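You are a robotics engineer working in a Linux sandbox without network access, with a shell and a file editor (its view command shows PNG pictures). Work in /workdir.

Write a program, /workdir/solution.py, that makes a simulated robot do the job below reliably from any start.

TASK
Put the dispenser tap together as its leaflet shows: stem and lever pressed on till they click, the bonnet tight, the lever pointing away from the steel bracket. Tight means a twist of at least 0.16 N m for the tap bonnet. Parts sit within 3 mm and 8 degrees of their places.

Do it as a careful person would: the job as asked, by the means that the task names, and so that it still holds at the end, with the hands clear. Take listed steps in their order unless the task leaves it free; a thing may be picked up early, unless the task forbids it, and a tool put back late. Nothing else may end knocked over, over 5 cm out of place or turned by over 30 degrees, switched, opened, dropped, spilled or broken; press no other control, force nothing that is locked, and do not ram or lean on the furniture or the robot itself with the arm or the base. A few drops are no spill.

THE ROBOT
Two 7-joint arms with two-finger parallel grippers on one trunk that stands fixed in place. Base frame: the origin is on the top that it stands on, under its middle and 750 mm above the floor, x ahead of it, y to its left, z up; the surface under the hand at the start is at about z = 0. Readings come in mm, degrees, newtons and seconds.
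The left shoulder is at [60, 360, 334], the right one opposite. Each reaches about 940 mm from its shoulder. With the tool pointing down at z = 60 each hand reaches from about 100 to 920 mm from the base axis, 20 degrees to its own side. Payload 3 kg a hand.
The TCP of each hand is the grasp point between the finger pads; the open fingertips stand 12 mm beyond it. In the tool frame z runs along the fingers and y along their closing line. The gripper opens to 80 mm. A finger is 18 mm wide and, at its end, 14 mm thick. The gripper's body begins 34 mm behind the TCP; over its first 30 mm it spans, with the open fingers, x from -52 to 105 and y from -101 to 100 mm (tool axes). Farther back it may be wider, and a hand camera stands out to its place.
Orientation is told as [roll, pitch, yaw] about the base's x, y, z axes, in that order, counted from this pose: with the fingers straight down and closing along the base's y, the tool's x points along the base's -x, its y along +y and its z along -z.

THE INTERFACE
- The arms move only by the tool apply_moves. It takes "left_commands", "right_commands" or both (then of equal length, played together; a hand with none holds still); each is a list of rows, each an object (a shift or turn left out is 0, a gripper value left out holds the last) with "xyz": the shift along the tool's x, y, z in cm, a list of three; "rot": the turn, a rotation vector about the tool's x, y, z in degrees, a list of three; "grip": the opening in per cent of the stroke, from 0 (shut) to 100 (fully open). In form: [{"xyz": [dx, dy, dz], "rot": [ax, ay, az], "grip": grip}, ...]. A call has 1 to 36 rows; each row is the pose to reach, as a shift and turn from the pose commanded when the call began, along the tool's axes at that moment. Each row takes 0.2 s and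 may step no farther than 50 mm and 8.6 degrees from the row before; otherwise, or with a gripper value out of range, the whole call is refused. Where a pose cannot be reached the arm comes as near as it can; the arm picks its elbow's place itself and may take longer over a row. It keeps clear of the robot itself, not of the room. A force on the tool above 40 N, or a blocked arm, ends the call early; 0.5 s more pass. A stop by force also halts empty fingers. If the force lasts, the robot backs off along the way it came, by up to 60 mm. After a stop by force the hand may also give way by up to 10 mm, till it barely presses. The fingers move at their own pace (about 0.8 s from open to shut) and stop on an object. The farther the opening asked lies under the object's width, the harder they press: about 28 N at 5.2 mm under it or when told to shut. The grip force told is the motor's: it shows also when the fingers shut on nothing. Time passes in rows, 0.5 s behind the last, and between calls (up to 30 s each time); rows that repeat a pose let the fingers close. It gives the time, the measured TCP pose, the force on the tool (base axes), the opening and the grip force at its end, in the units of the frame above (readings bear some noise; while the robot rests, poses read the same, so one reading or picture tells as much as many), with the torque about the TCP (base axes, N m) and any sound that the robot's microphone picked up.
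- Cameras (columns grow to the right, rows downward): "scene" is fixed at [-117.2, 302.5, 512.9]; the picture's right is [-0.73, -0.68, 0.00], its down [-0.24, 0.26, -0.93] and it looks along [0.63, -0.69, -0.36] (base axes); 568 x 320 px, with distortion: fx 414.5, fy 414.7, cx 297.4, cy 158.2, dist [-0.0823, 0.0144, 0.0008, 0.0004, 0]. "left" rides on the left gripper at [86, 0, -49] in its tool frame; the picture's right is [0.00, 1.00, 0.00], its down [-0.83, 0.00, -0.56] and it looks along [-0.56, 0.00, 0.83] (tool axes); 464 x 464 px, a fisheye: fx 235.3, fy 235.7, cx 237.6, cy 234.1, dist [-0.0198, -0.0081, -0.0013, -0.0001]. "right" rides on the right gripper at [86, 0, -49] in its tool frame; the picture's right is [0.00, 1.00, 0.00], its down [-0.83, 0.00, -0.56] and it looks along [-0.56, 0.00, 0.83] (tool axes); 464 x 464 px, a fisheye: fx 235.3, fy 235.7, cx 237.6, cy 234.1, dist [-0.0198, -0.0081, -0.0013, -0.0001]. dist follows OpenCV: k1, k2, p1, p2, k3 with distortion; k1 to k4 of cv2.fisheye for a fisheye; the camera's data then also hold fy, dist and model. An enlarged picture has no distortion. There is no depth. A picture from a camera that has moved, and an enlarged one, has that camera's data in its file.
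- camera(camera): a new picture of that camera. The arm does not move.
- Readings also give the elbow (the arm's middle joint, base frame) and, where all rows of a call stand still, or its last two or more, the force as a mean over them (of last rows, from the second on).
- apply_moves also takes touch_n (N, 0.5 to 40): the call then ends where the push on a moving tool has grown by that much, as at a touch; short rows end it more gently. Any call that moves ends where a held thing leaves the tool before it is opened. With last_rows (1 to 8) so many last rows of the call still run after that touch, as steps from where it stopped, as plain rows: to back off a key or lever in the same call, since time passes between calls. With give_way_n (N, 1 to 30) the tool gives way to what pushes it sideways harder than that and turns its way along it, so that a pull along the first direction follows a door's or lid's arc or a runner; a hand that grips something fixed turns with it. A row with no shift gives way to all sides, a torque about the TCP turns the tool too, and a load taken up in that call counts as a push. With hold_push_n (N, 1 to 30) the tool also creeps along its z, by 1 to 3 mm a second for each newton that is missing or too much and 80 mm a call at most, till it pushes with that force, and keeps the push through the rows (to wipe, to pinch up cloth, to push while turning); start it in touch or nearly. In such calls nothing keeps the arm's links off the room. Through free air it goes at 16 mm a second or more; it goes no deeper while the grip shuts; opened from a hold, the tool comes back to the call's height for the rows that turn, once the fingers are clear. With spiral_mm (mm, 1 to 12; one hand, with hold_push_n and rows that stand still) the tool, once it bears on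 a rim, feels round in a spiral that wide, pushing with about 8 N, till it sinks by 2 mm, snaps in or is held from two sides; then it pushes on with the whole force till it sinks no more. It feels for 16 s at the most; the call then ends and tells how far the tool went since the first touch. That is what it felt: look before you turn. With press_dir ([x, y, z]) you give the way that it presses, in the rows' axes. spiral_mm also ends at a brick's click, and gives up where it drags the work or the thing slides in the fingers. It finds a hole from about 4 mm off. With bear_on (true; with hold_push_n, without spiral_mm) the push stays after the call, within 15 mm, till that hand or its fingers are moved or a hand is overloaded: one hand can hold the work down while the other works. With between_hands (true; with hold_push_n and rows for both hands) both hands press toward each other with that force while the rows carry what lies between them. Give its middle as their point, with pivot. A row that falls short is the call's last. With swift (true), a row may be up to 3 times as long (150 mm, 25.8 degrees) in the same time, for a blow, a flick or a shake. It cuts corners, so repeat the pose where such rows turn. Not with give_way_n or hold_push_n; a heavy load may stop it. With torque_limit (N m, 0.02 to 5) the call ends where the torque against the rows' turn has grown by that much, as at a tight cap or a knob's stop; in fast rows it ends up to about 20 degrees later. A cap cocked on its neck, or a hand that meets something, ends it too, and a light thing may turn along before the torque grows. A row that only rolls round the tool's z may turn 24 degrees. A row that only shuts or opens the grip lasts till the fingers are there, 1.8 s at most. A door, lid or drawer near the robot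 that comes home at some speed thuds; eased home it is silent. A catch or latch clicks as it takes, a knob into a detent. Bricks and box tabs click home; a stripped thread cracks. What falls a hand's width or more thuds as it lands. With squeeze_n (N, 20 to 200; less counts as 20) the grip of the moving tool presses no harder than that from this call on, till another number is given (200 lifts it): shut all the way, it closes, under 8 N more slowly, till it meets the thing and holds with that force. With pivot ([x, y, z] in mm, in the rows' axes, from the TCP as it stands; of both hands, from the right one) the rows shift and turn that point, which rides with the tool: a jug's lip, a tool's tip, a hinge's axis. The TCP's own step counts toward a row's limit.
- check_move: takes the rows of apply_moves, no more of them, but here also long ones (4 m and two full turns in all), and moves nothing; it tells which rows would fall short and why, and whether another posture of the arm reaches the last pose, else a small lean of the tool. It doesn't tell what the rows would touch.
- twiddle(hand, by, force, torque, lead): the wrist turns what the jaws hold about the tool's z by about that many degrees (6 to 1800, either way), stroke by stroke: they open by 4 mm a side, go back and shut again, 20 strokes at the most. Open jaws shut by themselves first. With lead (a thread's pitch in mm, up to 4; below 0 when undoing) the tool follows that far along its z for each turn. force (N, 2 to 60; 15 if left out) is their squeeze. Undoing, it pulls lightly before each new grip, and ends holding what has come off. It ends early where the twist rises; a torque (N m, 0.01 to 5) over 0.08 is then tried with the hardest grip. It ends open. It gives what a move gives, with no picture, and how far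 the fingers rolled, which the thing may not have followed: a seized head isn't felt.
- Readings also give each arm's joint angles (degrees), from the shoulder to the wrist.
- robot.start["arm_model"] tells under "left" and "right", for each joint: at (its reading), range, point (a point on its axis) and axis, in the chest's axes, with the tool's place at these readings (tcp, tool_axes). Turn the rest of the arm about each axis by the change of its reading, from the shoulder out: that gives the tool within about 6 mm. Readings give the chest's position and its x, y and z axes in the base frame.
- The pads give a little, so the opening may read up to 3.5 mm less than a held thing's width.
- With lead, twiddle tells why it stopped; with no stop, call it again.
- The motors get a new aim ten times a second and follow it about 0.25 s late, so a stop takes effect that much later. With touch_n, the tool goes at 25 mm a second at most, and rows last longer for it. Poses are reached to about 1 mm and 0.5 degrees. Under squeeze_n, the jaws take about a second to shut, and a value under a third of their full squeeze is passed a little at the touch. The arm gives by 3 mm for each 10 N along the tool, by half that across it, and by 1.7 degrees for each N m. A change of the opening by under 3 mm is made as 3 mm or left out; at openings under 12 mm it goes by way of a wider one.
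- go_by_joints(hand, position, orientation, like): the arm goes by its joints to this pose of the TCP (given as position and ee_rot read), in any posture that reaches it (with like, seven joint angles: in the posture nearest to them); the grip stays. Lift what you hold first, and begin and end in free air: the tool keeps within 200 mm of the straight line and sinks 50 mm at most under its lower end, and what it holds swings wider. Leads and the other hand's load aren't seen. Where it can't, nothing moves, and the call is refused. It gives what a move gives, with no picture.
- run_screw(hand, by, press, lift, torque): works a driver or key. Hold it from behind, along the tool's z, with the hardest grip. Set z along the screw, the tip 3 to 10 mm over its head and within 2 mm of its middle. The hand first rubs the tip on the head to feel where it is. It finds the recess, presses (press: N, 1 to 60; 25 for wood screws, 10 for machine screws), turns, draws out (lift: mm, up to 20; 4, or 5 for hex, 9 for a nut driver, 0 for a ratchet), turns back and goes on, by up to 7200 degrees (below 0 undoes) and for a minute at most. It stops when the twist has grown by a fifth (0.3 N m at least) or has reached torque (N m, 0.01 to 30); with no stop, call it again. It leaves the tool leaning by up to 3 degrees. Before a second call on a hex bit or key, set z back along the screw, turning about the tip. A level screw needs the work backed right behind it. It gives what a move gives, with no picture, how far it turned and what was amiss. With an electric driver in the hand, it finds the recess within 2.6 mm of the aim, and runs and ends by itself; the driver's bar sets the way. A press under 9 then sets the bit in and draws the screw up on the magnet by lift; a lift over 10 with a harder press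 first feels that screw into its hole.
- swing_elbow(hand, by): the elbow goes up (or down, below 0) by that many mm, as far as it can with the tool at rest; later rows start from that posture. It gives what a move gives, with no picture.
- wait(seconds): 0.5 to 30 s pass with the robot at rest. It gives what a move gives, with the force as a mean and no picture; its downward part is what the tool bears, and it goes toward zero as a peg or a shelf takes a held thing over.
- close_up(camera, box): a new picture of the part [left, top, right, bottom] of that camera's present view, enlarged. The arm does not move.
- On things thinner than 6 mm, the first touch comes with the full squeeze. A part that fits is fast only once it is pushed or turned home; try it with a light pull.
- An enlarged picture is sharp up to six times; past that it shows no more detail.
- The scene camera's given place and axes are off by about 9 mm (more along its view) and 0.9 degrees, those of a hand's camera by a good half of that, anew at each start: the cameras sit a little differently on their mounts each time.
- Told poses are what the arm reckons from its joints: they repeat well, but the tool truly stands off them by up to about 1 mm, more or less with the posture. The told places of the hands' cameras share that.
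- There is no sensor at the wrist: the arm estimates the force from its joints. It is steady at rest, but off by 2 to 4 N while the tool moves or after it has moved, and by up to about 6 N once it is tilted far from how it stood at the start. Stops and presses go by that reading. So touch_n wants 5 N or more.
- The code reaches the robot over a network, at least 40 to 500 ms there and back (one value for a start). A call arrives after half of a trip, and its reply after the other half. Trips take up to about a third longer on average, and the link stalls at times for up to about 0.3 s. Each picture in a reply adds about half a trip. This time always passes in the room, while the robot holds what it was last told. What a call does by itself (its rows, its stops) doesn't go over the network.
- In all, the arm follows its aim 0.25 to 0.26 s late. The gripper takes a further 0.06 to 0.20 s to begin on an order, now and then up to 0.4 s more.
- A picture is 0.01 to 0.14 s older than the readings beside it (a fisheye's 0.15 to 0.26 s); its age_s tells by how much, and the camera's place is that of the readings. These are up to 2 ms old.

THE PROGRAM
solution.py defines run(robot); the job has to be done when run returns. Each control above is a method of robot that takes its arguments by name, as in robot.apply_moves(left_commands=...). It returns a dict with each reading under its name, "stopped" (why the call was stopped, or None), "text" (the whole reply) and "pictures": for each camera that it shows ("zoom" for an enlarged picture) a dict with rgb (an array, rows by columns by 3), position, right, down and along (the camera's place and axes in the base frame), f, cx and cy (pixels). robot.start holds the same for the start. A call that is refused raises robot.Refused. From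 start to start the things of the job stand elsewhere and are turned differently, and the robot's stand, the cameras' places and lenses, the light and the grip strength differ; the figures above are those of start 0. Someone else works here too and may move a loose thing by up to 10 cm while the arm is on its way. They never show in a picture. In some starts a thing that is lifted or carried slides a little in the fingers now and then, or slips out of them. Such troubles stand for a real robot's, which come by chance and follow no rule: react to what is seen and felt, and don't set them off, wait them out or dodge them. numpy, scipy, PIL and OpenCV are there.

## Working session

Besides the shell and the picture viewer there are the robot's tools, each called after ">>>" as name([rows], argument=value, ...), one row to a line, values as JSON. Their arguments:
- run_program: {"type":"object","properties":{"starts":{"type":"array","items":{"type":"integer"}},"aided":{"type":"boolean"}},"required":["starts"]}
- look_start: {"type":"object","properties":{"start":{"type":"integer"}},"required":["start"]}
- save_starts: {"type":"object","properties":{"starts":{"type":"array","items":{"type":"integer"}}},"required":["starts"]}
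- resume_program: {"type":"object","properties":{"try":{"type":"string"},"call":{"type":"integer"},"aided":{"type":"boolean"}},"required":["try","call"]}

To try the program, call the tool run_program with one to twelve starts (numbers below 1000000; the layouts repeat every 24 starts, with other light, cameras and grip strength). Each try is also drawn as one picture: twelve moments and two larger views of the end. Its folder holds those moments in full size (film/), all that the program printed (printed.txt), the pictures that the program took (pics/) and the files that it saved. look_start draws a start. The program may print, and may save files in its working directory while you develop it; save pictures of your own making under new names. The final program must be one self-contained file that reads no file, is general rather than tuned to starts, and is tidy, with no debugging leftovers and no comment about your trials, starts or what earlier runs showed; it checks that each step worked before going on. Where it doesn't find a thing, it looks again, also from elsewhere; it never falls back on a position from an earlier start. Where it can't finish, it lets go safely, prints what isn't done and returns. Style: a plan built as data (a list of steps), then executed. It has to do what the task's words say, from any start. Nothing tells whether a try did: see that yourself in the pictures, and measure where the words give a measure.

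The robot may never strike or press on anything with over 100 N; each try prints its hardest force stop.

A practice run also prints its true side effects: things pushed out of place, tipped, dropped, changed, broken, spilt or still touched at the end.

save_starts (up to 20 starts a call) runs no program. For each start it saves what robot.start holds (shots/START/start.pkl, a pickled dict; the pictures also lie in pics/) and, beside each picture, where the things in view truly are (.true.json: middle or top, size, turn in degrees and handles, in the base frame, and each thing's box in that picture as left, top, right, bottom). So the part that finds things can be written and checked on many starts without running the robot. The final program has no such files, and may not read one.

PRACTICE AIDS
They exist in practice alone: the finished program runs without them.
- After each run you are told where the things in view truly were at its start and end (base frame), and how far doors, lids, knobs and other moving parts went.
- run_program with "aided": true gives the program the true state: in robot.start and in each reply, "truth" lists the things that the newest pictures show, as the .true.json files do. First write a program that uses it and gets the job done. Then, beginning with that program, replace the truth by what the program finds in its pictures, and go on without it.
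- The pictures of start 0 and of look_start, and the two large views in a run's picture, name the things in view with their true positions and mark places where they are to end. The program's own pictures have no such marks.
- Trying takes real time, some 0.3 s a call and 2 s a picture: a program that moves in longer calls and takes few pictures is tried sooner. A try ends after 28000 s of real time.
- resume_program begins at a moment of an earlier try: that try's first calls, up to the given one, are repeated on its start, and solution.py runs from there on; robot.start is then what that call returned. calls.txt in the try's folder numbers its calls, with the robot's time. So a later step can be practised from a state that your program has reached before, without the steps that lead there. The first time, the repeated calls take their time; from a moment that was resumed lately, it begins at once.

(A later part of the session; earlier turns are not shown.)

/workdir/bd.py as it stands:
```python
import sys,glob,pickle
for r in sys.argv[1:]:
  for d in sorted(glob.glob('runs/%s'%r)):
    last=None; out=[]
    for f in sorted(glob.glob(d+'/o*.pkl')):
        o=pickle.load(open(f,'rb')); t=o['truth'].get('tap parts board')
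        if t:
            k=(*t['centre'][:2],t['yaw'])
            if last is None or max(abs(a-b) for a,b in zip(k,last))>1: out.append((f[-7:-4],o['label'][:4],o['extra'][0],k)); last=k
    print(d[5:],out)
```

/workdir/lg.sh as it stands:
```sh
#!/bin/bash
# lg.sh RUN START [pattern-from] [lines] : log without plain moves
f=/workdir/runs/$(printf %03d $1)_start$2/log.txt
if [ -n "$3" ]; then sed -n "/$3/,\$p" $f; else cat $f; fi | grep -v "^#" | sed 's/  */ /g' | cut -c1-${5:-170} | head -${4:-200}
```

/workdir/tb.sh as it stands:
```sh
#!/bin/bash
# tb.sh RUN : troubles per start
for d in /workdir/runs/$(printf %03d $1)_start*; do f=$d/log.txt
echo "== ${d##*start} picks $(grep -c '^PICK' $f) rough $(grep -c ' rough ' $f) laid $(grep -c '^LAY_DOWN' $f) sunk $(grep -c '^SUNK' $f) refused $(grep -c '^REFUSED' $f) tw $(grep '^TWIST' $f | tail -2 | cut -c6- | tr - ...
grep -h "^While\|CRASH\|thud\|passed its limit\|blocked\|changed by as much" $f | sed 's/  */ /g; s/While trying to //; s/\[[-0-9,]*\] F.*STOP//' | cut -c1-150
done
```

>>> run_program(starts=[84,86,92,96,97,98,99,100,101,102,103,104], aided=true)

```text
start 84: the program ran to its end; ended at 715 s after 553 calls; force stops 0; side effects: none; picture: runs/038_start84/film.png
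truly, at the start (base frame, mm): seal cup middle [405.0, -179.0, 10.0], turned -180.0 degrees; tap spring middle [231.0, -212.0, 6.0], turned 132.0 degrees; valve stem middle [490.0, -363.0, 6.0], turned -100.0 degrees; tap bonnet middle [402.0, -428.0, 19.0], turned 159.0 degrees; blue tap lever middle [262.0, -459.0, 10.0], turned 97.0 degrees; tap parts board middle [331.0, -433.0, 13.0], turned -89.0 degrees; mill spindle middle [403.0, 5.0, 68.0], turned -90.0 degrees; dispenser tap leaflet middle [636.0, -307.0, 133.0], turned -91.0 degrees; spring collar middle [403.0, 59.0, 18.0], turned -90.0 degrees; domed nut middle [346.0, 2.0, 23.0], turned -90.0 degrees; mill spring middle [403.0, 113.0, 20.0], turned -90.0 degrees; thumb nut middle [346.0, 56.0, 21.0], turned -90.0 degrees; crank knob middle [290.0, 30.0, 29.0], turned -90.0 degrees; thumb nut middle [346.0, 109.0, 21.0], turned -90.0 degrees; mill parts board middle [348.0, 85.0, 11.0], turned -90.0 degrees; grind ring middle [406.0, 167.0, 21.0], turned -90.0 degrees
truly, at the end (base frame, mm): seal cup middle [339.0, -215.0, 56.0], turned 150.0 degrees; valve stem middle [339.0, -215.0, 77.0], turned -12.0 degrees; tap bonnet middle [338.0, -215.0, 73.0], turned -48.0 degrees; blue tap lever middle [323.0, -215.0, 93.0], turned -90.0 degrees; hand mill leaflet middle [642.0, 330.0, 133.0], turned -90.0 degrees; mill spindle middle [403.0, 5.0, 68.0], turned -90.0 degrees; tap parts board middle [331.0, -433.0, 13.0], turned -89.0 degrees; dispenser tap leaflet middle [636.0, -307.0, 133.0], turned -91.0 degrees; domed nut middle [346.0, 2.0, 23.0], turned -90.0 degrees; crank knob middle [290.0, 30.0, 29.0], turned -90.0 degrees; mill case middle [333.0, 300.0, 69.0], turned -90.0 degrees;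 grind ring middle [406.0, 167.0, 21.0], turned -90.0 degrees; mill spring middle [403.0, 113.0, 20.0], turned -90.0 degrees; thumb nut middle [346.0, 56.0, 21.0], turned -90.0 degrees; cone burr middle [342.0, 165.0, 23.0], turned -90.0 degrees; spring collar middle [403.0, 59.0, 18.0], turned -90.0 degrees
The tap is assembled.

start 86: the program ran to its end; ended at 708 s after 449 calls; force stops 0; side effects: none; picture: runs/038_start86/film.png
truly, at the start (base frame, mm): seal cup middle [372.0, -508.0, 10.0], turned -160.0 degrees; tap spring middle [263.0, -251.0, 6.0], turned 86.0 degrees; valve stem middle [252.0, -431.0, 6.0], turned -59.0 degrees; tap bonnet middle [242.0, -340.0, 10.0], turned 165.0 degrees; blue tap lever middle [448.0, -470.0, 6.0], turned 165.0 degrees; mill spindle middle [403.0, 5.0, 68.0], turned -90.0 degrees; spring collar middle [403.0, 59.0, 18.0], turned -90.0 degrees; dispenser tap leaflet middle [610.0, -320.0, 133.0], turned -90.0 degrees; domed nut middle [346.0, 2.0, 23.0], turned -90.0 degrees; mill spring middle [403.0, 113.0, 20.0], turned -90.0 degrees; thumb nut middle [346.0, 56.0, 21.0], turned -90.0 degrees; tap parts board middle [371.0, -384.0, 13.0], turned -84.0 degrees; mill parts board middle [348.0, 85.0, 11.0], turned -90.0 degrees; thumb nut middle [346.0, 109.0, 21.0], turned -90.0 degrees; grind ring middle [406.0, 167.0, 21.0], turned -90.0 degrees; crank knob middle [290.0, 30.0, 29.0], turned -90.0 degrees
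truly, at the end (base frame, mm): tap bonnet middle [338.0, -215.0, 73.0], turned -48.0 degrees; blue tap lever middle [323.0, -215.0, 93.0], turned -90.0 degrees; tap parts board middle [360.0, -381.0, 13.0], turned -89.0 degrees; hand mill leaflet middle [642.0, 330.0, 133.0], turned -90.0 degrees; dispenser tap leaflet middle [610.0, -320.0, 133.0], turned -90.0 degrees; mill spindle middle [403.0, 5.0, 68.0], turned -90.0 degrees; domed nut middle [346.0, 2.0, 23.0], turned -90.0 degrees; crank knob middle [290.0, 30.0, 29.0], turned -90.0 degrees; mill case middle [333.0, 300.0, 69.0], turned -90.0 degrees; grind ring middle [406.0, 167.0, 21.0], turned -90.0 degrees; mill spring middle [403.0, 113.0, 20.0], turned -90.0 degrees; thumb nut middle [346.0, 56.0, 21.0], turned -90.0 degrees; cone burr middle [342.0, 165.0, 23.0], turned -90.0 degrees; spring collar middle [403.0, 59.0, 18.0], turned -90.0 degrees; thumb nut middle [346.0, 109.0, 21.0], turned -90.0 degrees; ring burr middle [423.0, 455.0, 9.0], turned -90.0 degrees
The tap is assembled.

start 92: the program ran to its end; ended at 965 s after 608 calls; force stops 1, the hardest at 40 N; side effects: none; picture: runs/038_start92/film.png
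truly, at the start (base frame, mm): seal cup middle [437.0, -226.0, 10.0], turned 168.0 degrees; tap spring middle [416.0, -273.0, 6.0], turned 120.0 degrees; valve stem middle [430.0, -485.0, 6.0], turned -165.0 degrees; tap bonnet middle [245.0, -405.0, 10.0], turned 95.0 degrees; blue tap lever middle [343.0, -507.0, 6.0], turned -135.0 degrees; dispenser tap leaflet middle [604.0, -220.0, 133.0], turned -100.0 degrees; mill spindle middle [403.0, 5.0, 68.0], turned -90.0 degrees; tap parts board middle [348.0, -395.0, 13.0], turned -90.0 degrees; spring collar middle [403.0, 59.0, 18.0], turned -90.0 degrees; mill spring middle [403.0, 113.0, 20.0], turned -90.0 degrees; domed nut middle [346.0, 2.0, 23.0], turned -90.0 degrees; thumb nut middle [346.0, 56.0, 21.0], turned -90.0 degrees; grind ring middle [406.0, 167.0, 21.0], turned -90.0 degrees; thumb nut middle [346.0, 109.0, 21.0], turned -90.0 degrees; mill parts board middle [348.0, 85.0, 11.0], turned -90.0 degrees; crank knob middle [290.0, 30.0, 29.0], turned -90.0 degrees
truly, at the end (base frame, mm): seal cup middle [338.0, -214.0, 56.0], turned -22.0 degrees; tap spring middle [339.0, -214.0, 74.0], turned 150.0 degrees; valve stem middle [338.0, -214.0, 77.0], turned -168.0 degrees; tap bonnet middle [338.0, -215.0, 73.0], turned 98.0 degrees; blue tap lever middle [323.0, -214.0, 93.0], turned -90.0 degrees; tap parts board middle [348.0, -388.0, 13.0], turned -90.0 degrees; dispenser tap leaflet middle [604.0, -220.0, 133.0], turned -100.0 degrees; hand mill leaflet middle [642.0, 330.0, 133.0], turned -90.0 degrees; mill spindle middle [403.0, 5.0, 68.0], turned -90.0 degrees; domed nut middle [346.0, 2.0, 23.0], turned -90.0 degrees; crank knob middle [290.0, 30.0, 29.0], turned -90.0 degrees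; mill case middle [333.0, 300.0, 69.0], turned -90.0 degrees; grind ring middle [406.0, 167.0, 21.0], turned -90.0 degrees; mill spring middle [403.0, 113.0, 20.0], turned -90.0 degrees; thumb nut middle [346.0, 56.0, 21.0], turned -90.0 degrees; cone burr middle [342.0, 165.0, 23.0], turned -90.0 degrees
The tap is assembled.

start 96: the program ran to its end; ended at 604 s after 485 calls; force stops 0; side effects: none; picture: runs/038_start96/film.png
truly, at the start (base frame, mm): seal cup middle [284.0, -540.0, 10.0], turned 161.0 degrees; tap spring middle [496.0, -467.0, 6.0], turned 37.0 degrees; valve stem middle [385.0, -584.0, 6.0], turned -176.0 degrees; tap bonnet middle [453.0, -408.0, 10.0], turned -152.0 degrees; blue tap lever middle [255.0, -455.0, 20.0], turned 144.0 degrees; mill spindle middle [403.0, -95.0, 68.0], turned -90.0 degrees; mill spring middle [403.0, 13.0, 20.0], turned -90.0 degrees; spring collar middle [403.0, -41.0, 18.0], turned -90.0 degrees; grind ring middle [406.0, 67.0, 21.0], turned -90.0 degrees; tap parts board middle [256.0, -394.0, 13.0], turned -69.0 degrees; thumb nut middle [346.0, 9.0, 21.0], turned -90.0 degrees; thumb nut middle [346.0, -44.0, 21.0], turned -90.0 degrees; cone burr middle [342.0, 65.0, 23.0], turned -90.0 degrees; domed nut middle [346.0, -98.0, 23.0], turned -90.0 degrees; mill parts board middle [348.0, -15.0, 11.0], turned -90.0 degrees; crank knob middle [290.0, -70.0, 29.0], turned -90.0 degrees
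truly, at the end (base frame, mm): tap spring middle [340.0, -314.0, 74.0], turned -104.0 degrees; valve stem middle [339.0, -315.0, 77.0], turned -58.0 degrees; tap bonnet middle [338.0, -315.0, 73.0], turned 96.0 degrees; blue tap lever middle [323.0, -315.0, 93.0], turned -90.0 degrees; mill spindle middle [403.0, -95.0, 68.0], turned -90.0 degrees; domed nut middle [346.0, -98.0, 23.0], turned -90.0 degrees; crank knob middle [290.0, -70.0, 29.0], turned -90.0 degrees; hand mill leaflet middle [642.0, 230.0, 133.0], turned -90.0 degrees; tap parts board middle [256.0, -394.0, 13.0], turned -69.0 degrees; thumb nut middle [346.0, -44.0, 21.0], turned -90.0 degrees; spring collar middle [403.0, -41.0, 18.0], turned -90.0 degrees; mill parts board middle [348.0, -15.0, 11.0], turned -90.0 degrees; thumb nut middle [346.0, 9.0, 21.0], turned -90.0 degrees; mill spring middle [403.0, 13.0, 20.0], turned -90.0 degrees; mill case middle [333.0, 200.0, 69.0], turned -90.0 degrees; dispenser tap leaflet middle [637.0, -391.0, 133.0], turned -89.0 degrees
The tap is assembled.

start 97: the program ran to its end; ended at 598 s after 480 calls; force stops 0; side effects: none; picture: runs/038_start97/film.png
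truly, at the start (base frame, mm): seal cup middle [273.0, -275.0, 10.0], turned 19.0 degrees; tap spring middle [411.0, -393.0, 6.0], turned 44.0 degrees; valve stem middle [441.0, -287.0, 6.0], turned 8.0 degrees; tap bonnet middle [435.0, -510.0, 10.0], turned -155.0 degrees; blue tap lever middle [353.0, -490.0, 19.0], turned 147.0 degrees; dispenser tap leaflet middle [607.0, -359.0, 133.0], turned -80.0 degrees; mill spindle middle [403.0, -95.0, 68.0], turned -90.0 degrees; tap parts board middle [322.0, -522.0, 13.0], turned -102.0 degrees; spring collar middle [403.0, -41.0, 18.0], turned -90.0 degrees; mill spring middle [403.0, 13.0, 20.0], turned -90.0 degrees; grind ring middle [406.0, 67.0, 21.0], turned -90.0 degrees; domed nut middle [346.0, -98.0, 23.0], turned -90.0 degrees; thumb nut middle [346.0, -44.0, 21.0], turned -90.0 degrees; thumb nut middle [346.0, 9.0, 21.0], turned -90.0 degrees; mill parts board middle [348.0, -15.0, 11.0], turned -90.0 degrees; hand mill leaflet middle [642.0, 230.0, 133.0], turned -90.0 degrees
truly, at the end (base frame, mm): seal cup middle [338.0, -315.0, 56.0], turned -50.0 degrees; tap spring middle [340.0, -314.0, 74.0], turned -1.0 degrees; valve stem middle [338.0, -315.0, 77.0], turned 23.0 degrees; tap bonnet middle [338.0, -315.0, 73.0], turned 167.0 degrees; blue tap lever middle [323.0, -315.0, 93.0], turned -90.0 degrees; mill spindle middle [403.0, -95.0, 68.0], turned -90.0 degrees; domed nut middle [346.0, -98.0, 23.0], turned -90.0 degrees; crank knob middle [290.0, -70.0, 29.0], turned -90.0 degrees; hand mill leaflet middle [642.0, 230.0, 133.0], turned -90.0 degrees; thumb nut middle [346.0, -44.0, 21.0], turned -90.0 degrees; spring collar middle [403.0, -41.0, 18.0], turned -90.0 degrees; dispenser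 tap leaflet middle [607.0, -359.0, 133.0], turned -80.0 degrees; mill parts board middle [348.0, -15.0, 11.0], turned -90.0 degrees; thumb nut middle [346.0, 9.0, 21.0], turned -90.0 degrees; mill spring middle [403.0, 13.0, 20.0], turned -90.0 degrees; mill case middle [333.0, 200.0, 69.0], turned -90.0 degrees
The tap is assembled.

start 98: the program ran to its end; ended at 806 s after 628 calls; force stops 0; side effects: none; picture: runs/038_start98/film.png
truly, at the start (base frame, mm): seal cup middle [403.0, -654.0, 10.0], turned 50.0 degrees; tap spring middle [277.0, -517.0, 20.0], turned -104.0 degrees; valve stem middle [417.0, -605.0, 6.0], turned -13.0 degrees; tap bonnet middle [201.0, -624.0, 10.0], turned 72.0 degrees; blue tap lever middle [377.0, -427.0, 6.0], turned 136.0 degrees; mill spindle middle [353.0, -145.0, 68.0], turned -90.0 degrees; dispenser tap leaflet middle [568.0, -400.0, 133.0], turned -83.0 degrees; spring collar middle [353.0, -91.0, 18.0], turned -90.0 degrees; mill spring middle [353.0, -37.0, 20.0], turned -90.0 degrees; grind ring middle [356.0, 17.0, 21.0], turned -90.0 degrees; hand mill leaflet middle [592.0, 180.0, 133.0], turned -90.0 degrees; thumb nut middle [296.0, -94.0, 21.0], turned -90.0 degrees; tap parts board middle [298.0, -545.0, 13.0], turned -90.0 degrees; thumb nut middle [296.0, -41.0, 21.0], turned -90.0 degrees; domed nut middle [296.0, -148.0, 23.0], turned -90.0 degrees; mill parts board middle [298.0, -65.0, 11.0], turned -90.0 degrees
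truly, at the end (base frame, mm): seal cup middle [289.0, -365.0, 56.0], turned -150.0 degrees; tap spring middle [290.0, -365.0, 74.0], turned -4.0 degrees; valve stem middle [289.0, -365.0, 77.0], turned -101.0 degrees; tap bonnet middle [288.0, -365.0, 73.0], turned 35.0 degrees; blue tap lever middle [273.0, -365.0, 93.0], turned -90.0 degrees; mill spindle middle [353.0, -145.0, 68.0], turned -90.0 degrees; domed nut middle [296.0, -148.0, 23.0], turned -90.0 degrees; crank knob middle [240.0, -120.0, 29.0], turned -90.0 degrees; thumb nut middle [296.0, -94.0, 21.0], turned -90.0 degrees; spring collar middle [353.0, -91.0, 18.0], turned -90.0 degrees; hand mill leaflet middle [592.0, 180.0, 133.0], turned -90.0 degrees; mill parts board middle [298.0, -65.0, 11.0], turned -90.0 degrees; thumb nut middle [296.0, -41.0, 21.0], turned -90.0 degrees; dispenser tap leaflet middle [568.0, -400.0, 133.0], turned -83.0 degrees; mill spring middle [353.0, -37.0, 20.0], turned -90.0 degrees; mill crank middle [238.0, -19.0, 25.0], turned -90.0 degrees
The tap is assembled.

start 99: the program ran to its end; ended at 520 s after 388 calls; force stops 0; side effects: none; picture: runs/038_start99/film.png
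truly, at the start (base frame, mm): seal cup middle [236.0, -573.0, 10.0], turned 128.0 degrees; tap spring middle [455.0, -338.0, 6.0], turned 5.0 degrees; valve stem middle [269.0, -313.0, 6.0], turned -10.0 degrees; tap bonnet middle [454.0, -540.0, 10.0], turned 10.0 degrees; blue tap lever middle [337.0, -576.0, 11.0], turned -151.0 degrees; mill spindle middle [403.0, -95.0, 68.0], turned -90.0 degrees; spring collar middle [403.0, -41.0, 18.0], turned -90.0 degrees; mill spring middle [403.0, 13.0, 20.0], turned -90.0 degrees; tap parts board middle [348.0, -495.0, 13.0], turned -90.0 degrees; domed nut middle [346.0, -98.0, 23.0], turned -90.0 degrees; dispenser tap leaflet middle [624.0, -409.0, 133.0], turned -86.0 degrees; thumb nut middle [346.0, -44.0, 21.0], turned -90.0 degrees; grind ring middle [406.0, 67.0, 21.0], turned -90.0 degrees; thumb nut middle [346.0, 9.0, 21.0], turned -90.0 degrees; mill parts board middle [348.0, -15.0, 11.0], turned -90.0 degrees; crank knob middle [290.0, -70.0, 29.0], turned -90.0 degrees
truly, at the end (base frame, mm): tap spring middle [339.0, -316.0, 74.0], turned -70.0 degrees; tap bonnet middle [338.0, -315.0, 73.0], turned -72.0 degrees; blue tap lever middle [323.0, -315.0, 93.0], turned -90.0 degrees; mill spindle middle [403.0, -95.0, 68.0], turned -90.0 degrees; domed nut middle [346.0, -98.0, 23.0], turned -90.0 degrees; crank knob middle [290.0, -70.0, 29.0], turned -90.0 degrees; hand mill leaflet middle [642.0, 230.0, 133.0], turned -90.0 degrees; thumb nut middle [346.0, -44.0, 21.0], turned -90.0 degrees; spring collar middle [403.0, -41.0, 18.0], turned -90.0 degrees; mill parts board middle [348.0, -15.0, 11.0], turned -90.0 degrees; thumb nut middle [346.0, 9.0, 21.0], turned -90.0 degrees; mill spring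 middle [403.0, 13.0, 20.0], turned -90.0 degrees; tap parts board middle [348.0, -495.0, 13.0], turned -90.0 degrees; mill case middle [333.0, 200.0, 69.0], turned -90.0 degrees; dispenser tap leaflet middle [624.0, -409.0, 133.0], turned -86.0 degrees; mill crank middle [288.0, 31.0, 25.0], turned -90.0 degrees
The tap is assembled.

start 100: the program ran to its end; ended at 707 s after 549 calls; force stops 0; side effects: none; picture: runs/038_start100/film.png
truly, at the start (base frame, mm): seal cup middle [462.0, -384.0, 10.0], turned 177.0 degrees; tap spring middle [324.0, -397.0, 20.0], turned -131.0 degrees; valve stem middle [441.0, -309.0, 6.0], turned 139.0 degrees; tap bonnet middle [246.0, -476.0, 10.0], turned -46.0 degrees; blue tap lever middle [349.0, -279.0, 6.0], turned 85.0 degrees; dispenser tap leaflet middle [599.0, -202.0, 133.0], turned -88.0 degrees; mill spindle middle [403.0, 5.0, 68.0], turned -90.0 degrees; tap parts board middle [348.0, -395.0, 13.0], turned -90.0 degrees; spring collar middle [403.0, 59.0, 18.0], turned -90.0 degrees; domed nut middle [346.0, 2.0, 23.0], turned -90.0 degrees; mill spring middle [403.0, 113.0, 20.0], turned -90.0 degrees; thumb nut middle [346.0, 56.0, 21.0], turned -90.0 degrees; crank knob middle [290.0, 30.0, 29.0], turned -90.0 degrees; mill parts board middle [348.0, 85.0, 11.0], turned -90.0 degrees; thumb nut middle [346.0, 109.0, 21.0], turned -90.0 degrees; grind ring middle [406.0, 167.0, 21.0], turned -90.0 degrees
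truly, at the end (base frame, mm): seal cup middle [338.0, -215.0, 56.0], turned 179.0 degrees; tap spring middle [337.0, -216.0, 74.0], turned -70.0 degrees; valve stem middle [338.0, -215.0, 77.0], turned -72.0 degrees; tap bonnet middle [338.0, -215.0, 73.0], turned 74.0 degrees; blue tap lever middle [322.0, -215.0, 93.0], turned -89.0 degrees; tap parts board middle [348.0, -395.0, 13.0], turned -90.0 degrees; dispenser tap leaflet middle [599.0, -202.0, 133.0], turned -88.0 degrees; hand mill leaflet middle [642.0, 330.0, 133.0], turned -90.0 degrees; mill spindle middle [403.0, 5.0, 68.0], turned -90.0 degrees; domed nut middle [346.0, 2.0, 23.0], turned -90.0 degrees; crank knob middle [290.0, 30.0, 29.0], turned -90.0 degrees; mill case middle [333.0, 300.0, 69.0], turned -90.0 degrees; grind ring middle [406.0, 167.0, 21.0], turned -90.0 degrees; mill spring middle [403.0, 113.0, 20.0], turned -90.0 degrees; thumb nut middle [346.0, 56.0, 21.0], turned -90.0 degrees; cone burr middle [342.0, 165.0, 23.0], turned -90.0 degrees
The tap is assembled.

start 101: the program ran to its end; ended at 558 s after 440 calls; force stops 0; side effects: none; picture: runs/038_start101/film.png
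truly, at the start (base frame, mm): seal cup middle [221.0, -234.0, 10.0], turned 31.0 degrees; tap spring middle [404.0, -395.0, 20.0], turned -43.0 degrees; valve stem middle [460.0, -273.0, 6.0], turned -112.0 degrees; tap bonnet middle [336.0, -285.0, 10.0], turned 108.0 degrees; blue tap lever middle [253.0, -473.0, 6.0], turned 115.0 degrees; mill spindle middle [403.0, 5.0, 68.0], turned -90.0 degrees; tap parts board middle [348.0, -395.0, 13.0], turned -90.0 degrees; dispenser tap leaflet middle [607.0, -305.0, 133.0], turned -90.0 degrees; spring collar middle [403.0, 59.0, 18.0], turned -90.0 degrees; domed nut middle [346.0, 2.0, 23.0], turned -90.0 degrees; mill spring middle [403.0, 113.0, 20.0], turned -90.0 degrees; thumb nut middle [346.0, 56.0, 21.0], turned -90.0 degrees; thumb nut middle [346.0, 109.0, 21.0], turned -90.0 degrees; mill parts board middle [348.0, 85.0, 11.0], turned -90.0 degrees; crank knob middle [290.0, 30.0, 29.0], turned -90.0 degrees; grind ring middle [406.0, 167.0, 21.0], turned -90.0 degrees
truly, at the end (base frame, mm): tap spring middle [337.0, -215.0, 74.0], turned 1.0 degrees; valve stem middle [338.0, -215.0, 77.0], turned -103.0 degrees; tap bonnet middle [338.0, -215.0, 73.0], turned -177.0 degrees; blue tap lever middle [323.0, -214.0, 93.0], turned -90.0 degrees; tap parts board middle [348.0, -395.0, 13.0], turned -90.0 degrees; hand mill leaflet middle [642.0, 330.0, 133.0], turned -90.0 degrees; dispenser tap leaflet middle [607.0, -305.0, 133.0], turned -90.0 degrees; mill spindle middle [403.0, 5.0, 68.0], turned -90.0 degrees; domed nut middle [346.0, 2.0, 23.0], turned -90.0 degrees; crank knob middle [290.0, 30.0, 29.0], turned -90.0 degrees; mill case middle [333.0, 300.0, 69.0], turned -90.0 degrees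; grind ring middle [406.0, 167.0, 21.0], turned -90.0 degrees; mill spring middle [403.0, 113.0, 20.0], turned -90.0 degrees; thumb nut middle [346.0, 56.0, 21.0], turned -90.0 degrees; cone burr middle [342.0, 165.0, 23.0], turned -90.0 degrees; spring collar middle [403.0, 59.0, 18.0], turned -90.0 degrees
The tap is assembled.

start 102: the program ran to its end; ended at 549 s after 435 calls; force stops 0; side effects: none; picture: runs/038_start102/film.png
truly, at the start (base frame, mm): seal cup middle [428.0, -368.0, 10.0], turned -47.0 degrees; valve stem middle [206.0, -550.0, 6.0], turned -94.0 degrees; tap bonnet middle [261.0, -473.0, 10.0], turned -82.0 degrees; blue tap lever middle [364.0, -639.0, 20.0], turned -66.0 degrees; hand mill leaflet middle [642.0, 130.0, 133.0], turned -90.0 degrees; grind ring middle [406.0, -33.0, 21.0], turned -90.0 degrees; mill spring middle [403.0, -87.0, 20.0], turned -90.0 degrees; mill spindle middle [403.0, -195.0, 68.0], turned -90.0 degrees; cone burr middle [342.0, -35.0, 23.0], turned -90.0 degrees; spring collar middle [403.0, -141.0, 18.0], turned -90.0 degrees; mill case middle [333.0, 100.0, 69.0], turned -90.0 degrees; thumb nut middle [346.0, -91.0, 21.0], turned -90.0 degrees; thumb nut middle [346.0, -144.0, 21.0], turned -90.0 degrees; mill parts board middle [348.0, -115.0, 11.0], turned -90.0 degrees; mill crank middle [288.0, -69.0, 25.0], turned -90.0 degrees; dispenser tap leaflet middle [617.0, -472.0, 133.0], turned -98.0 degrees
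truly, at the end (base frame, mm): seal cup middle [339.0, -415.0, 56.0], turned 105.0 degrees; tap bonnet middle [338.0, -415.0, 73.0], turned -128.0 degrees; blue tap lever middle [323.0, -415.0, 93.0], turned -90.0 degrees; mill spindle middle [403.0, -195.0, 68.0], turned -90.0 degrees; domed nut middle [346.0, -198.0, 23.0], turned -90.0 degrees; crank knob middle [290.0, -170.0, 29.0], turned -90.0 degrees; thumb nut middle [346.0, -144.0, 21.0], turned -90.0 degrees; spring collar middle [403.0, -141.0, 18.0], turned -90.0 degrees; thumb nut middle [346.0, -91.0, 21.0], turned -90.0 degrees; mill parts board middle [348.0, -115.0, 11.0], turned -90.0 degrees; mill spring middle [403.0, -87.0, 20.0], turned -90.0 degrees; mill crank middle [288.0, -69.0, 25.0], turned -90.0 degrees; cone burr middle [342.0, -35.0, 23.0], turned -90.0 degrees; hand mill leaflet middle [642.0, 130.0, 133.0], turned -90.0 degrees; grind ring middle [406.0, -33.0, 21.0], turned -90.0 degrees; ring burr middle [423.0, 255.0, 9.0], turned -90.0 degrees
The tap is assembled.

start 103: the program ran to its end; ended at 647 s after 475 calls; force stops 0; side effects: none; picture: runs/038_start103/film.png
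truly, at the start (base frame, mm): seal cup middle [420.0, -335.0, 10.0], turned 109.0 degrees; tap spring middle [440.0, -430.0, 6.0], turned -51.0 degrees; valve stem middle [337.0, -489.0, 6.0], turned 18.0 degrees; tap bonnet middle [414.0, -283.0, 10.0], turned 1.0 degrees; blue tap lever middle [245.0, -448.0, 6.0], turned -140.0 degrees; mill spindle middle [403.0, 5.0, 68.0], turned -90.0 degrees; dispenser tap leaflet middle [608.0, -225.0, 133.0], turned -100.0 degrees; tap parts board middle [348.0, -395.0, 13.0], turned -90.0 degrees; spring collar middle [403.0, 59.0, 18.0], turned -90.0 degrees; mill spring middle [403.0, 113.0, 20.0], turned -90.0 degrees; domed nut middle [346.0, 2.0, 23.0], turned -90.0 degrees; thumb nut middle [346.0, 56.0, 21.0], turned -90.0 degrees; grind ring middle [406.0, 167.0, 21.0], turned -90.0 degrees; thumb nut middle [346.0, 109.0, 21.0], turned -90.0 degrees; mill parts board middle [348.0, 85.0, 11.0], turned -90.0 degrees; crank knob middle [290.0, 30.0, 29.0], turned -90.0 degrees
truly, at the end (base frame, mm): seal cup middle [339.0, -215.0, 56.0], turned 114.0 degrees; tap spring middle [338.0, -216.0, 74.0], turned -30.0 degrees; valve stem middle [339.0, -215.0, 77.0], turned 146.0 degrees; tap bonnet middle [338.0, -215.0, 73.0], turned -66.0 degrees; blue tap lever middle [323.0, -215.0, 93.0], turned -90.0 degrees; tap parts board middle [348.0, -395.0, 13.0], turned -90.0 degrees; dispenser tap leaflet middle [608.0, -225.0, 133.0], turned -100.0 degrees; hand mill leaflet middle [642.0, 330.0, 133.0], turned -90.0 degrees; mill spindle middle [403.0, 5.0, 68.0], turned -90.0 degrees; domed nut middle [346.0, 2.0, 23.0], turned -90.0 degrees; crank knob middle [290.0, 30.0, 29.0], turned -90.0 degrees;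 mill case middle [333.0, 300.0, 69.0], turned -90.0 degrees; grind ring middle [406.0, 167.0, 21.0], turned -90.0 degrees; mill spring middle [403.0, 113.0, 20.0], turned -90.0 degrees; thumb nut middle [346.0, 56.0, 21.0], turned -90.0 degrees; cone burr middle [342.0, 165.0, 23.0], turned -90.0 degrees
The tap is assembled.

start 104: the program ran to its end; ended at 636 s after 484 calls; force stops 0; side effects: none; picture: runs/038_start104/film.png
truly, at the start (base frame, mm): seal cup middle [218.0, -575.0, 10.0], turned -53.0 degrees; tap spring middle [513.0, -416.0, 6.0], turned 151.0 degrees; valve stem middle [435.0, -292.0, 6.0], turned 148.0 degrees; tap bonnet middle [294.0, -358.0, 10.0], turned 75.0 degrees; blue tap lever middle [374.0, -502.0, 20.0], turned 19.0 degrees; mill spindle middle [403.0, -95.0, 68.0], turned -90.0 degrees; spring collar middle [403.0, -41.0, 18.0], turned -90.0 degrees; mill spring middle [403.0, 13.0, 20.0], turned -90.0 degrees; grind ring middle [406.0, 67.0, 21.0], turned -90.0 degrees; tap parts board middle [348.0, -495.0, 13.0], turned -90.0 degrees; dispenser tap leaflet middle [645.0, -400.0, 133.0], turned -89.0 degrees; thumb nut middle [346.0, -44.0, 21.0], turned -90.0 degrees; thumb nut middle [346.0, 9.0, 21.0], turned -90.0 degrees; domed nut middle [346.0, -98.0, 23.0], turned -90.0 degrees; mill parts board middle [348.0, -15.0, 11.0], turned -90.0 degrees; cone burr middle [342.0, 65.0, 23.0], turned -90.0 degrees
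truly, at the end (base frame, mm): tap spring middle [339.0, -315.0, 74.0], turned 136.0 degrees; valve stem middle [339.0, -315.0, 77.0], turned -76.0 degrees; tap bonnet middle [338.0, -315.0, 73.0], turned 159.0 degrees; blue tap lever middle [323.0, -315.0, 93.0], turned -90.0 degrees; mill spindle middle [403.0, -95.0, 68.0], turned -90.0 degrees; domed nut middle [346.0, -98.0, 23.0], turned -90.0 degrees; crank knob middle [290.0, -70.0, 29.0], turned -90.0 degrees; hand mill leaflet middle [642.0, 230.0, 133.0], turned -90.0 degrees; thumb nut middle [346.0, -44.0, 21.0], turned -90.0 degrees; spring collar middle [403.0, -41.0, 18.0], turned -90.0 degrees; mill parts board middle [348.0, -15.0, 11.0], turned -90.0 degrees; thumb nut middle [346.0, 9.0, 21.0], turned -90.0 degrees; mill spring middle [403.0, 13.0, 20.0], turned -90.0 degrees; tap parts board middle [348.0, -495.0, 13.0], turned -90.0 degrees; mill case middle [333.0, 200.0, 69.0], turned -90.0 degrees; mill crank middle [288.0, 31.0, 25.0], turned -90.0 degrees
The tap is assembled.
```

```bash
cd /workdir && ./tb.sh 38; python3 bd.py '038*'
```

```text
== 100 picks 8 rough 0 laid 1 sunk 7 refused 0 tw  0.44 0.06 END call 549 cpu 116
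put the seal cup into the body: the seal cup is not where it was
== 101 picks 6 rough 0 laid 1 sunk 7 refused 3 tw  0.38 -0.01 END call 437 cpu 48
== 102 picks 5 rough 0 laid 0 sunk 7 refused 0 tw  0.46 0.07 END call 435 cpu 39
== 103 picks 7 rough 1 laid 2 sunk 7 refused 1 tw  0.42 0.01 END call 474 cpu 112
put the stem into the seal cup: the stem is not in the fingers
== 104 picks 6 rough 0 laid 0 sunk 7 refused 11 tw  0.42 0.06 END call 473 cpu 57
put the bonnet on the body: the bonnet is not where it was
== 84 picks 9 rough 0 laid 1 sunk 7 refused 3 tw  0.26 -0.06 END call 550 cpu 106
put the spring over the stem: the spring is not where it was
put the spring over the stem: the spring is not in the fingers
== 86 picks 6 rough 0 laid 0 sunk 7 refused 2 tw  0.42 -0.03 END call 447 cpu 83
put the stem into the seal cup: the hand has no room round the stem
== 92 picks 8 rough 1 laid 2 sunk 7 refused 6 tw  0.47 0.16 END call 602 cpu 100
put the seal cup into the body: the seal cup is not where it was
#81 t109 ap 2 [ 446.8 -152.4 26. ]  stopped in row 2 : the force on the tool passed its limit at 40 N (the 
put the stem into the seal cup: the arm cannot get there
#178 t309 go [ 354.3 -165.9 241.7]  stopped : the held thing left the tool; the commanded pose is now the heard: thud
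put the stem into the seal cup: the stem is not in the fingers
== 96 picks 7 rough 0 laid 1 sunk 7 refused 2 tw  0.51 -0.02 END call 483 cpu 115
put the lever on the stem, pointing away from the bracket: the lever is not in the fingers
== 97 picks 7 rough 0 laid 1 sunk 7 refused 4 tw  0.25 -0.07 END call 476 cpu 63
== 98 picks 8 rough 1 laid 2 sunk 7 refused 6 tw  0.40 -0.03 END call 622 cpu 100
put the seal cup into the body: the seal cup is not where it was
== 99 picks 5 rough 0 laid 0 sunk 7 refused 8 tw  0.65 -0.00 END call 380 cpu 42
038_start100 [('000', 'look', 'seal cup', (348.0, -395.0, -90.0))]
038_start101 [('000', 'look', 'seal cup', (348.0, -395.0, -90.0))]
038_start102 [('000', 'look', 'seal cup', (387.0, -628.0, -82.0))]
038_start103 [('000', 'look', 'seal cup', (348.0, -395.0, -90.0))]
038_start104 [('000', 'look', 'seal cup', (348.0, -495.0, -90.0))]
038_start84 [('000', 'look', 'seal cup', (331.0, -433.0, -89.0))]
038_start86 [('000', 'look', 'seal cup', (371.0, -384.0, -84.0)), ('027', 'held', 'lever', (362.0, -382.0, -88.0)), ('028', 'held', 'lever', (360.0, -381.0, -89.0))]
038_start92 [('000', 'look', 'seal cup', (348.0, -395.0, -90.0)), ('036', 'held', 'lever', (349.0, -393.0, -90.0)), ('037', 'held', 'lever', (348.0, -388.0, -90.0))]
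038_start96 [('000', 'look', 'seal cup', (256.0, -394.0, -69.0))]
038_start97 [('000', 'look', 'seal cup', (322.0, -522.0, -102.0))]
038_start98 [('000', 'look', 'seal cup', (298.0, -545.0, -90.0))]
038_start99 [('000', 'look', 'seal cup', (348.0, -495.0, -90.0))]
```

```bash
cd /workdir && grep -n "^#81 " runs/038_start92/log.txt | cut -c1-20; awk '/^#6[0-9] /,/^#95 /' runs/038_start92/log.txt | sed 's/  */ /g' | cut -c1-230 | head -60
```

```text
52:#81 t109 ap 2  [ 
#62 t81 go [ 360. -351.3 327.2] [-22,-24,26,140,0,94,8] F [2. 1.5 1.5] 0.07 op 79.6 0 dev 2 
#63 t82 go [ 411.7 -400.5 309.7] [-45,-8,42,128,-4,98,8] F [2.9 2.8 0.9] 0.31 op 79.6 0 dev 4 
SURVEY tap [ 338.7 -213.7 -0.4] board [ 348.2 -394.4 -0.9] 
 lever mid [ 342.6 -506.3 5.9] tilt 22.0 az 136 yaw 135.7 TRUE [343.0, -507.0, 6.0] tilt 22 
 seal cup mid [ 446.3 -152.1 10. ] tilt 0.0 az -85 yaw 2.5 TRUE [445.0, -153.0, 10.0] tilt 0 
 stem mid [ 429.5 -485. 6.1] tilt 98.4 az 141 yaw -39.2 TRUE [430.0, -485.0, 6.0] tilt 98 
 bonnet mid [ 245. -404.1 10.3] tilt 0.0 az 103 yaw -2.3 TRUE [245.0, -405.0, 10.0] tilt 0 
 spring mid [ 416.6 -273.2 5.8] tilt 0.0 az 72 yaw -1.1 TRUE [416.0, -273.0, 6.0] tilt 0
PICK seal cup cost 6 point [ 0. 0. 17.] w 19.8 pitch 5 lean 5 goal [ 446.9 -151.8 24. ] open 29.8 q [-29. 27. 51. 142. -41. 32. 35.] 3s
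#71 t94 ap 2 [ 411.7 -400.3 309.6] F [3. 2.9 1.6] 0.28 op 29.8 0 
#72 t96 go [ 492.8 -182.2 178.4] [-36,11,60,134,-18,53,20] F [0.2 1.5 2. ] 0.27 op 29.8 0 dev 3 
#73 t98 go [ 446.8 -152.3 69. ] [-30,27,51,142,-42,32,35] F [1. 1.8 1. ] 0.25 op 29.8 0 dev 0 
#74 t99 ap 2 [ 446.7 -151.8 69. ] F [1. 1.8 1. ] 0.26 op 29.8 0 
 o1 look seal cup mid [ 445.4 -152.6 10. ] tilt 0.1 az -135 yaw 5.3 sup 1.00 TRUE [445.0, -153.0, 10.0] tilt 0
#76 t102 ap 4 [ 445.7 -152.3 45.9] F [1.1 1.2 1.1] 0.24 op 29.8 0 
 o2 look seal cup mid [ 445.5 -152.6 10.1] tilt 0.1 az -121 yaw 22.0 sup 0.97 TRUE [445.0, -153.0, 10.0] tilt 0
#78 t104 ap 5 tou=7 [ 446.2 -152.4 35.2] F [0.7 2.8 1.7] 0.15 op 29.8 0 
#79 t106 ap 4 tou=7 [ 445.8 -152.6 28.4] F [-0.1 0.9 1.2] 0.17 op 29.8 0 
#80 t108 ap 3 tou=7 [ 446.4 -152.2 24.1] F [-0.2 1.6 1.9] 0.12 op 29.8 0 
#81 t109 ap 2 [ 446.8 -152.4 26. ] [-22,33,42,140,-50,29,40] F [-0.2 2.5 5.9] 0.21 op 12.7 24 STOP stopped in row 2 : the force on the tool passed its limit at 40 N (the 
#82 t111 ap 2 [ 446.9 -152.3 26. ] F [0. 2.5 6.1] 0.21 op 12.7 24 
 o3 held seal cup mid [ 445.3 -153.1 11. ] tilt 0.3 az 54 yaw 22.7 sup 0.66 point [ 1. -0.1 8.1] moved [ 0.5 -0.1 -0.9] [0.3 0.3 0. ] TRUE [446.0, -153.0, 10.0] tilt 2
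#84 t114 ap 9 [ 446.9 -152. 68.1] F [-0.7 2. 1.2] 0.11 op 12.9 24 
#85 t117 go [ 457.2 -108.1 118.1] [-2,12,28,146,-80,12,25] F [ 0.8 -0.1 1.5] 0.15 op 12.9 25 dev 1 
#86 t120 go [ 279.3 -134.3 235.3] [45,-17,-14,152,-156,-27,6] F [1.8 1.8 0.8] 0.29 op 12.9 24 dev 3 
#87 t122 go [ 337.6 -214.5 114.8] [72,14,-52,145,-152,-24,-35] F [0.3 1.6 1.2] 0.23 op 12.9 24 dev 1 
#88 t123 ap 2 [ 337.7 -214.6 114.9] F [0.3 1.4 1.5] 0.24 op 12.9 24 
 o4 held seal cup mid [ 339.4 -213.8 99.9] tilt 0.4 az -148 yaw -149.9 sup 0.76 point [1.1 0.1 8.2] moved [0. 0.2 0. ] [0. 0.2 0. ] TRUE [339.0, -214.0, 99.0] tilt 2
FEEL_IN call 89
#90 t125 ap 2 [ 336.9 -214. 109.7] F [-0.1 1.5 2.2] 0.3 op 12.9 24 
#91 t126 ap 2 [ 337.2 -214. 104.1] F [0.4 1.7 0.9] 0.17 op 12.9 24 
 o5 held seal cup mid [ 338.8 -213.3 89.1] tilt 0.2 az 172 yaw -149.9 sup 0.71 point [1.1 0.1 8.2] moved [ 0. 0. -0.] [-0. 0.2 0. ] TRUE [338.0, -213.0, 88.0] tilt 2
 tap [ 338. -215.1 -0.1] by [-0.7 -1.4 0.3] sight [-0.5 -0.4 -0.7]
#93 t129 ap 3 tou=7 [ 336.6 -215.1 100. ] F [0.1 0.5 2.6] 0.1 op 12.9 24 
#94 t130 ap 2 tou=7 [ 336.7 -216.6 97.4] F [1.4 1.4 1.5] 0.19 op 12.9 24 
#95 t131 ap 2 [ 336.4 -216.5 96. ] F [0.7 1.2 1. ] 0.16 op 12.9 24 
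```

```bash
cd /workdir && sed -n '/^STEP put the lever/,/^FEEL_IN/p' runs/038_start86/log.txt | sed 's/  */ /g' | cut -c1-200 | head -50; ./lg.sh 38 92 "STEP put the lever" 22 200
```

```text
STEP put the lever on the stem, pointing away from the bracket call 397 cpu 77
PICK lever cost 32 point [ 0. 0. 10.] w 17.9 pitch 20 lean 42 goal [ 441.7 -475.6 21.7] open 66.1 q [ 75. 54. -69. 160. -43. -10. -55.] 1s
#398 t632 ap 2 [ 341.3 -214.3 132.4] F [-0.3 0. 1.3] 0.01 op 66.6 0 
#399 t635 go [ 411.2 -264.9 137.2] [45,6,-5,154,108,-20,-98] F [ 0.5 -0.8 1.3] 0.08 op 66.6 0 dev 3 
#400 t637 go [ 466.5 -246.1 148. ] [62,9,-24,158,68,-22,-88] F [ 1.6 -0.9 2. ] -0.08 op 66.6 0 dev 1 
#401 t639 go [ 468.4 -183.5 142.9] [77,12,-40,163,28,-24,-77] F [3.6 0.4 3.4] 0.0 op 66.6 0 dev 2 
#402 t641 go [ 403.9 -128.7 120.3] [94,15,-60,167,-13,-24,-65] F [ 3.4 -0.6 1.7] 0.08 op 66.6 0 dev 1 
#403 t642 go [ 489.5 -183.2 160.8] [89,16,-67,162,-13,-25,-56] F [1.6 2.1 2. ] -0.29 op 66.6 0 dev 1 
#404 t644 go [ 438.7 -434.4 82. ] [82,44,-75,162,-38,-3,-60] F [ 1.9 -0.6 2.6] -0.09 op 66.6 0 dev 2 
#405 t645 go [ 433.6 -452.9 48.7] [74,53,-68,160,-38,-10,-59] F [1.9 0.3 3.6] -0.13 op 66.6 0 dev 5 
#406 t647 ap 2 [ 433.5 -452.8 48.9] F [1.8 0.3 3.7] -0.13 op 66.6 0 
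 o25 look lever mid [ 448.4 -470.1 5.9] tilt 21.9 az 75 yaw 74.8 sup 0.90 TRUE [448.0, -470.0, 6.0] tilt 22
#408 t649 ap 3 [ 437.2 -463. 38.3] F [ 0.7 -0.6 3.6] -0.03 op 66.6 0 
 o26 look lever mid [ 448.5 -470.2 5.9] tilt 21.8 az 75 yaw 75.1 sup 0.81 TRUE [448.0, -470.0, 6.0] tilt 22
#410 t651 ap 5 tou=7 [ 439.7 -468.7 30.2] F [1.8 0.4 3.6] -0.11 op 66.6 0 
#411 t653 ap 4 tou=7 [ 440.6 -473.9 24.8] F [ 3.1 -1. 4.9] -0.05 op 66.6 0 
#412 t654 ap 3 tou=7 [ 442.7 -477.1 21.8] F [ 0.9 -1.4 3.6] 0.16 op 66.6 0 
#413 t656 ap 2 [ 443. -477.5 22.7] F [ 2.1 -1.6 6.5] -0.02 op 17.3 34 
 o27 held lever mid [ 440.6 -466.2 7.7] tilt 21.6 az 112 yaw 102.5 sup 0.69 point [-3.8 -0. 7.9] moved [-1.9 -0. -3.9] [1.3 1.9 3.2] TRUE [440.0, -466.0, 6.0] tilt 21
#415 t660 ap 8 [ 434.1 -454.3 50.4] F [ 2.5 -2.2 2.3] -0.19 op 17.3 34 
#416 t663 go [ 456.5 -421.4 107. ] [84,39,-83,159,-59,-1,-52] F [0.9 0.5 1.5] -0.13 op 17.3 34 dev 0 
#417 t664 go [ 524. -268.3 215.1] [107,24,-105,149,-86,-10,-49] F [2.2 0.9 2.4] -0.18 op 17.3 34 dev 2 
#418 t666 go [ 426.5 -219.3 167.6] [120,20,-107,153,-113,-11,-37] F [0.8 0.2 1.3] -0.06 op 17.3 34 dev 2 
#419 t668 go [ 337.8 -213.4 134.4] [134,14,-112,157,-140,-11,-29] F [ 1.2 -0.8 1.3] 0.07 op 17.3 34 dev 6 
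#420 t669 ap 2 [ 338.6 -214.1 134.2] F [ 0.7 -0.6 2. ] -0.01 op 17.3 34 
 o28 held lever mid [ 322.3 -214.7 124.4] tilt 0.4 az -177 yaw -179.7 sup 0.77 point [-3.9 -0. 7.9] moved [-0.1 0. -0.1] [-0.1 0.3 -0.1] TRUE [321.0, -215.0, 123.0] tilt 0
FEEL_IN call 421
STEP put the lever on the stem, pointing away from the bracket call 551 cpu 90
PICK lever cost 17 point [ 0. 0. 10.] w 17.9 pitch -5 lean 27 goal [ 350.2 -509.1 18.3] open 50.2 q [ 64. 38. -53. 155. 142. 4. -50.] 0s
 o34 look lever mid [ 343.2 -507.9 5.9] tilt 20.9 az 133 yaw 134.8 sup 0.66 TRUE [343.0, -507.0, 6.0] tilt 22
 o35 look lever mid [ 343.8 -508.4 5.9] tilt 20.9 az 132 yaw 134.0 sup 0.72 TRUE [343.0, -507.0, 6.0] tilt 22
 o36 held lever mid [ 349.4 -505.1 6.8] tilt 20.3 az 112 yaw 109.4 sup 0.63 point [-3.7 0.5 9. ] moved [-0.4 0.5 -0.6] [ 1. -0.5 3.9] TRUE [348.0, -502.0, 6.0] tilt 22
 o37 held lever mid [ 322.6 -214.9 125.8] tilt 1.4 az 18 yaw 179.7 sup 0.58 point [-3.7 0.2 9.1] moved [ 0. -0.3 0. ] [ 0.4 1.6 -0. ] TRUE [319.0, -215.0, 126.0] tilt 2
FEEL_IN call 571
 o38 held lever mid [ 319.4 -214.7 114.5] tilt 2.7 az 168 yaw 178.9 sup 0.67 point [-0.7 -0. 7.6] moved [ 3. -0.2 -1.5] [ 0.4 -3. 0.8] TRUE [319.0, -215.0, 114.0] tilt 3
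 tap [ 337.8 -214.6 0.4] by [-0.1 0.1 0.3] sight [ 0.7 -0. -0.7]
SUNK push 0.2 held at [ 338.4 -214. 85.4]
PRESS call 584
SUNK push 13.8 held at [ 338.3 -214.4 83.8]
LET_GO call 593
 tap [ 338. -214.6 0.2] by [0.1 0.1 0. ] sight [ 0.6 0.4 -0.7]
 o39 INTAP lever [-0.1 0.2 84.3] tilt 0.4 yaw 179.8 sup 0.78 TRUE [323.0, -214.0, 93.0] tilt 0
STEP press the lever till it clicks call 599 cpu 100
STEP take the hand away call 599 cpu 100
END call 602 cpu 100
```

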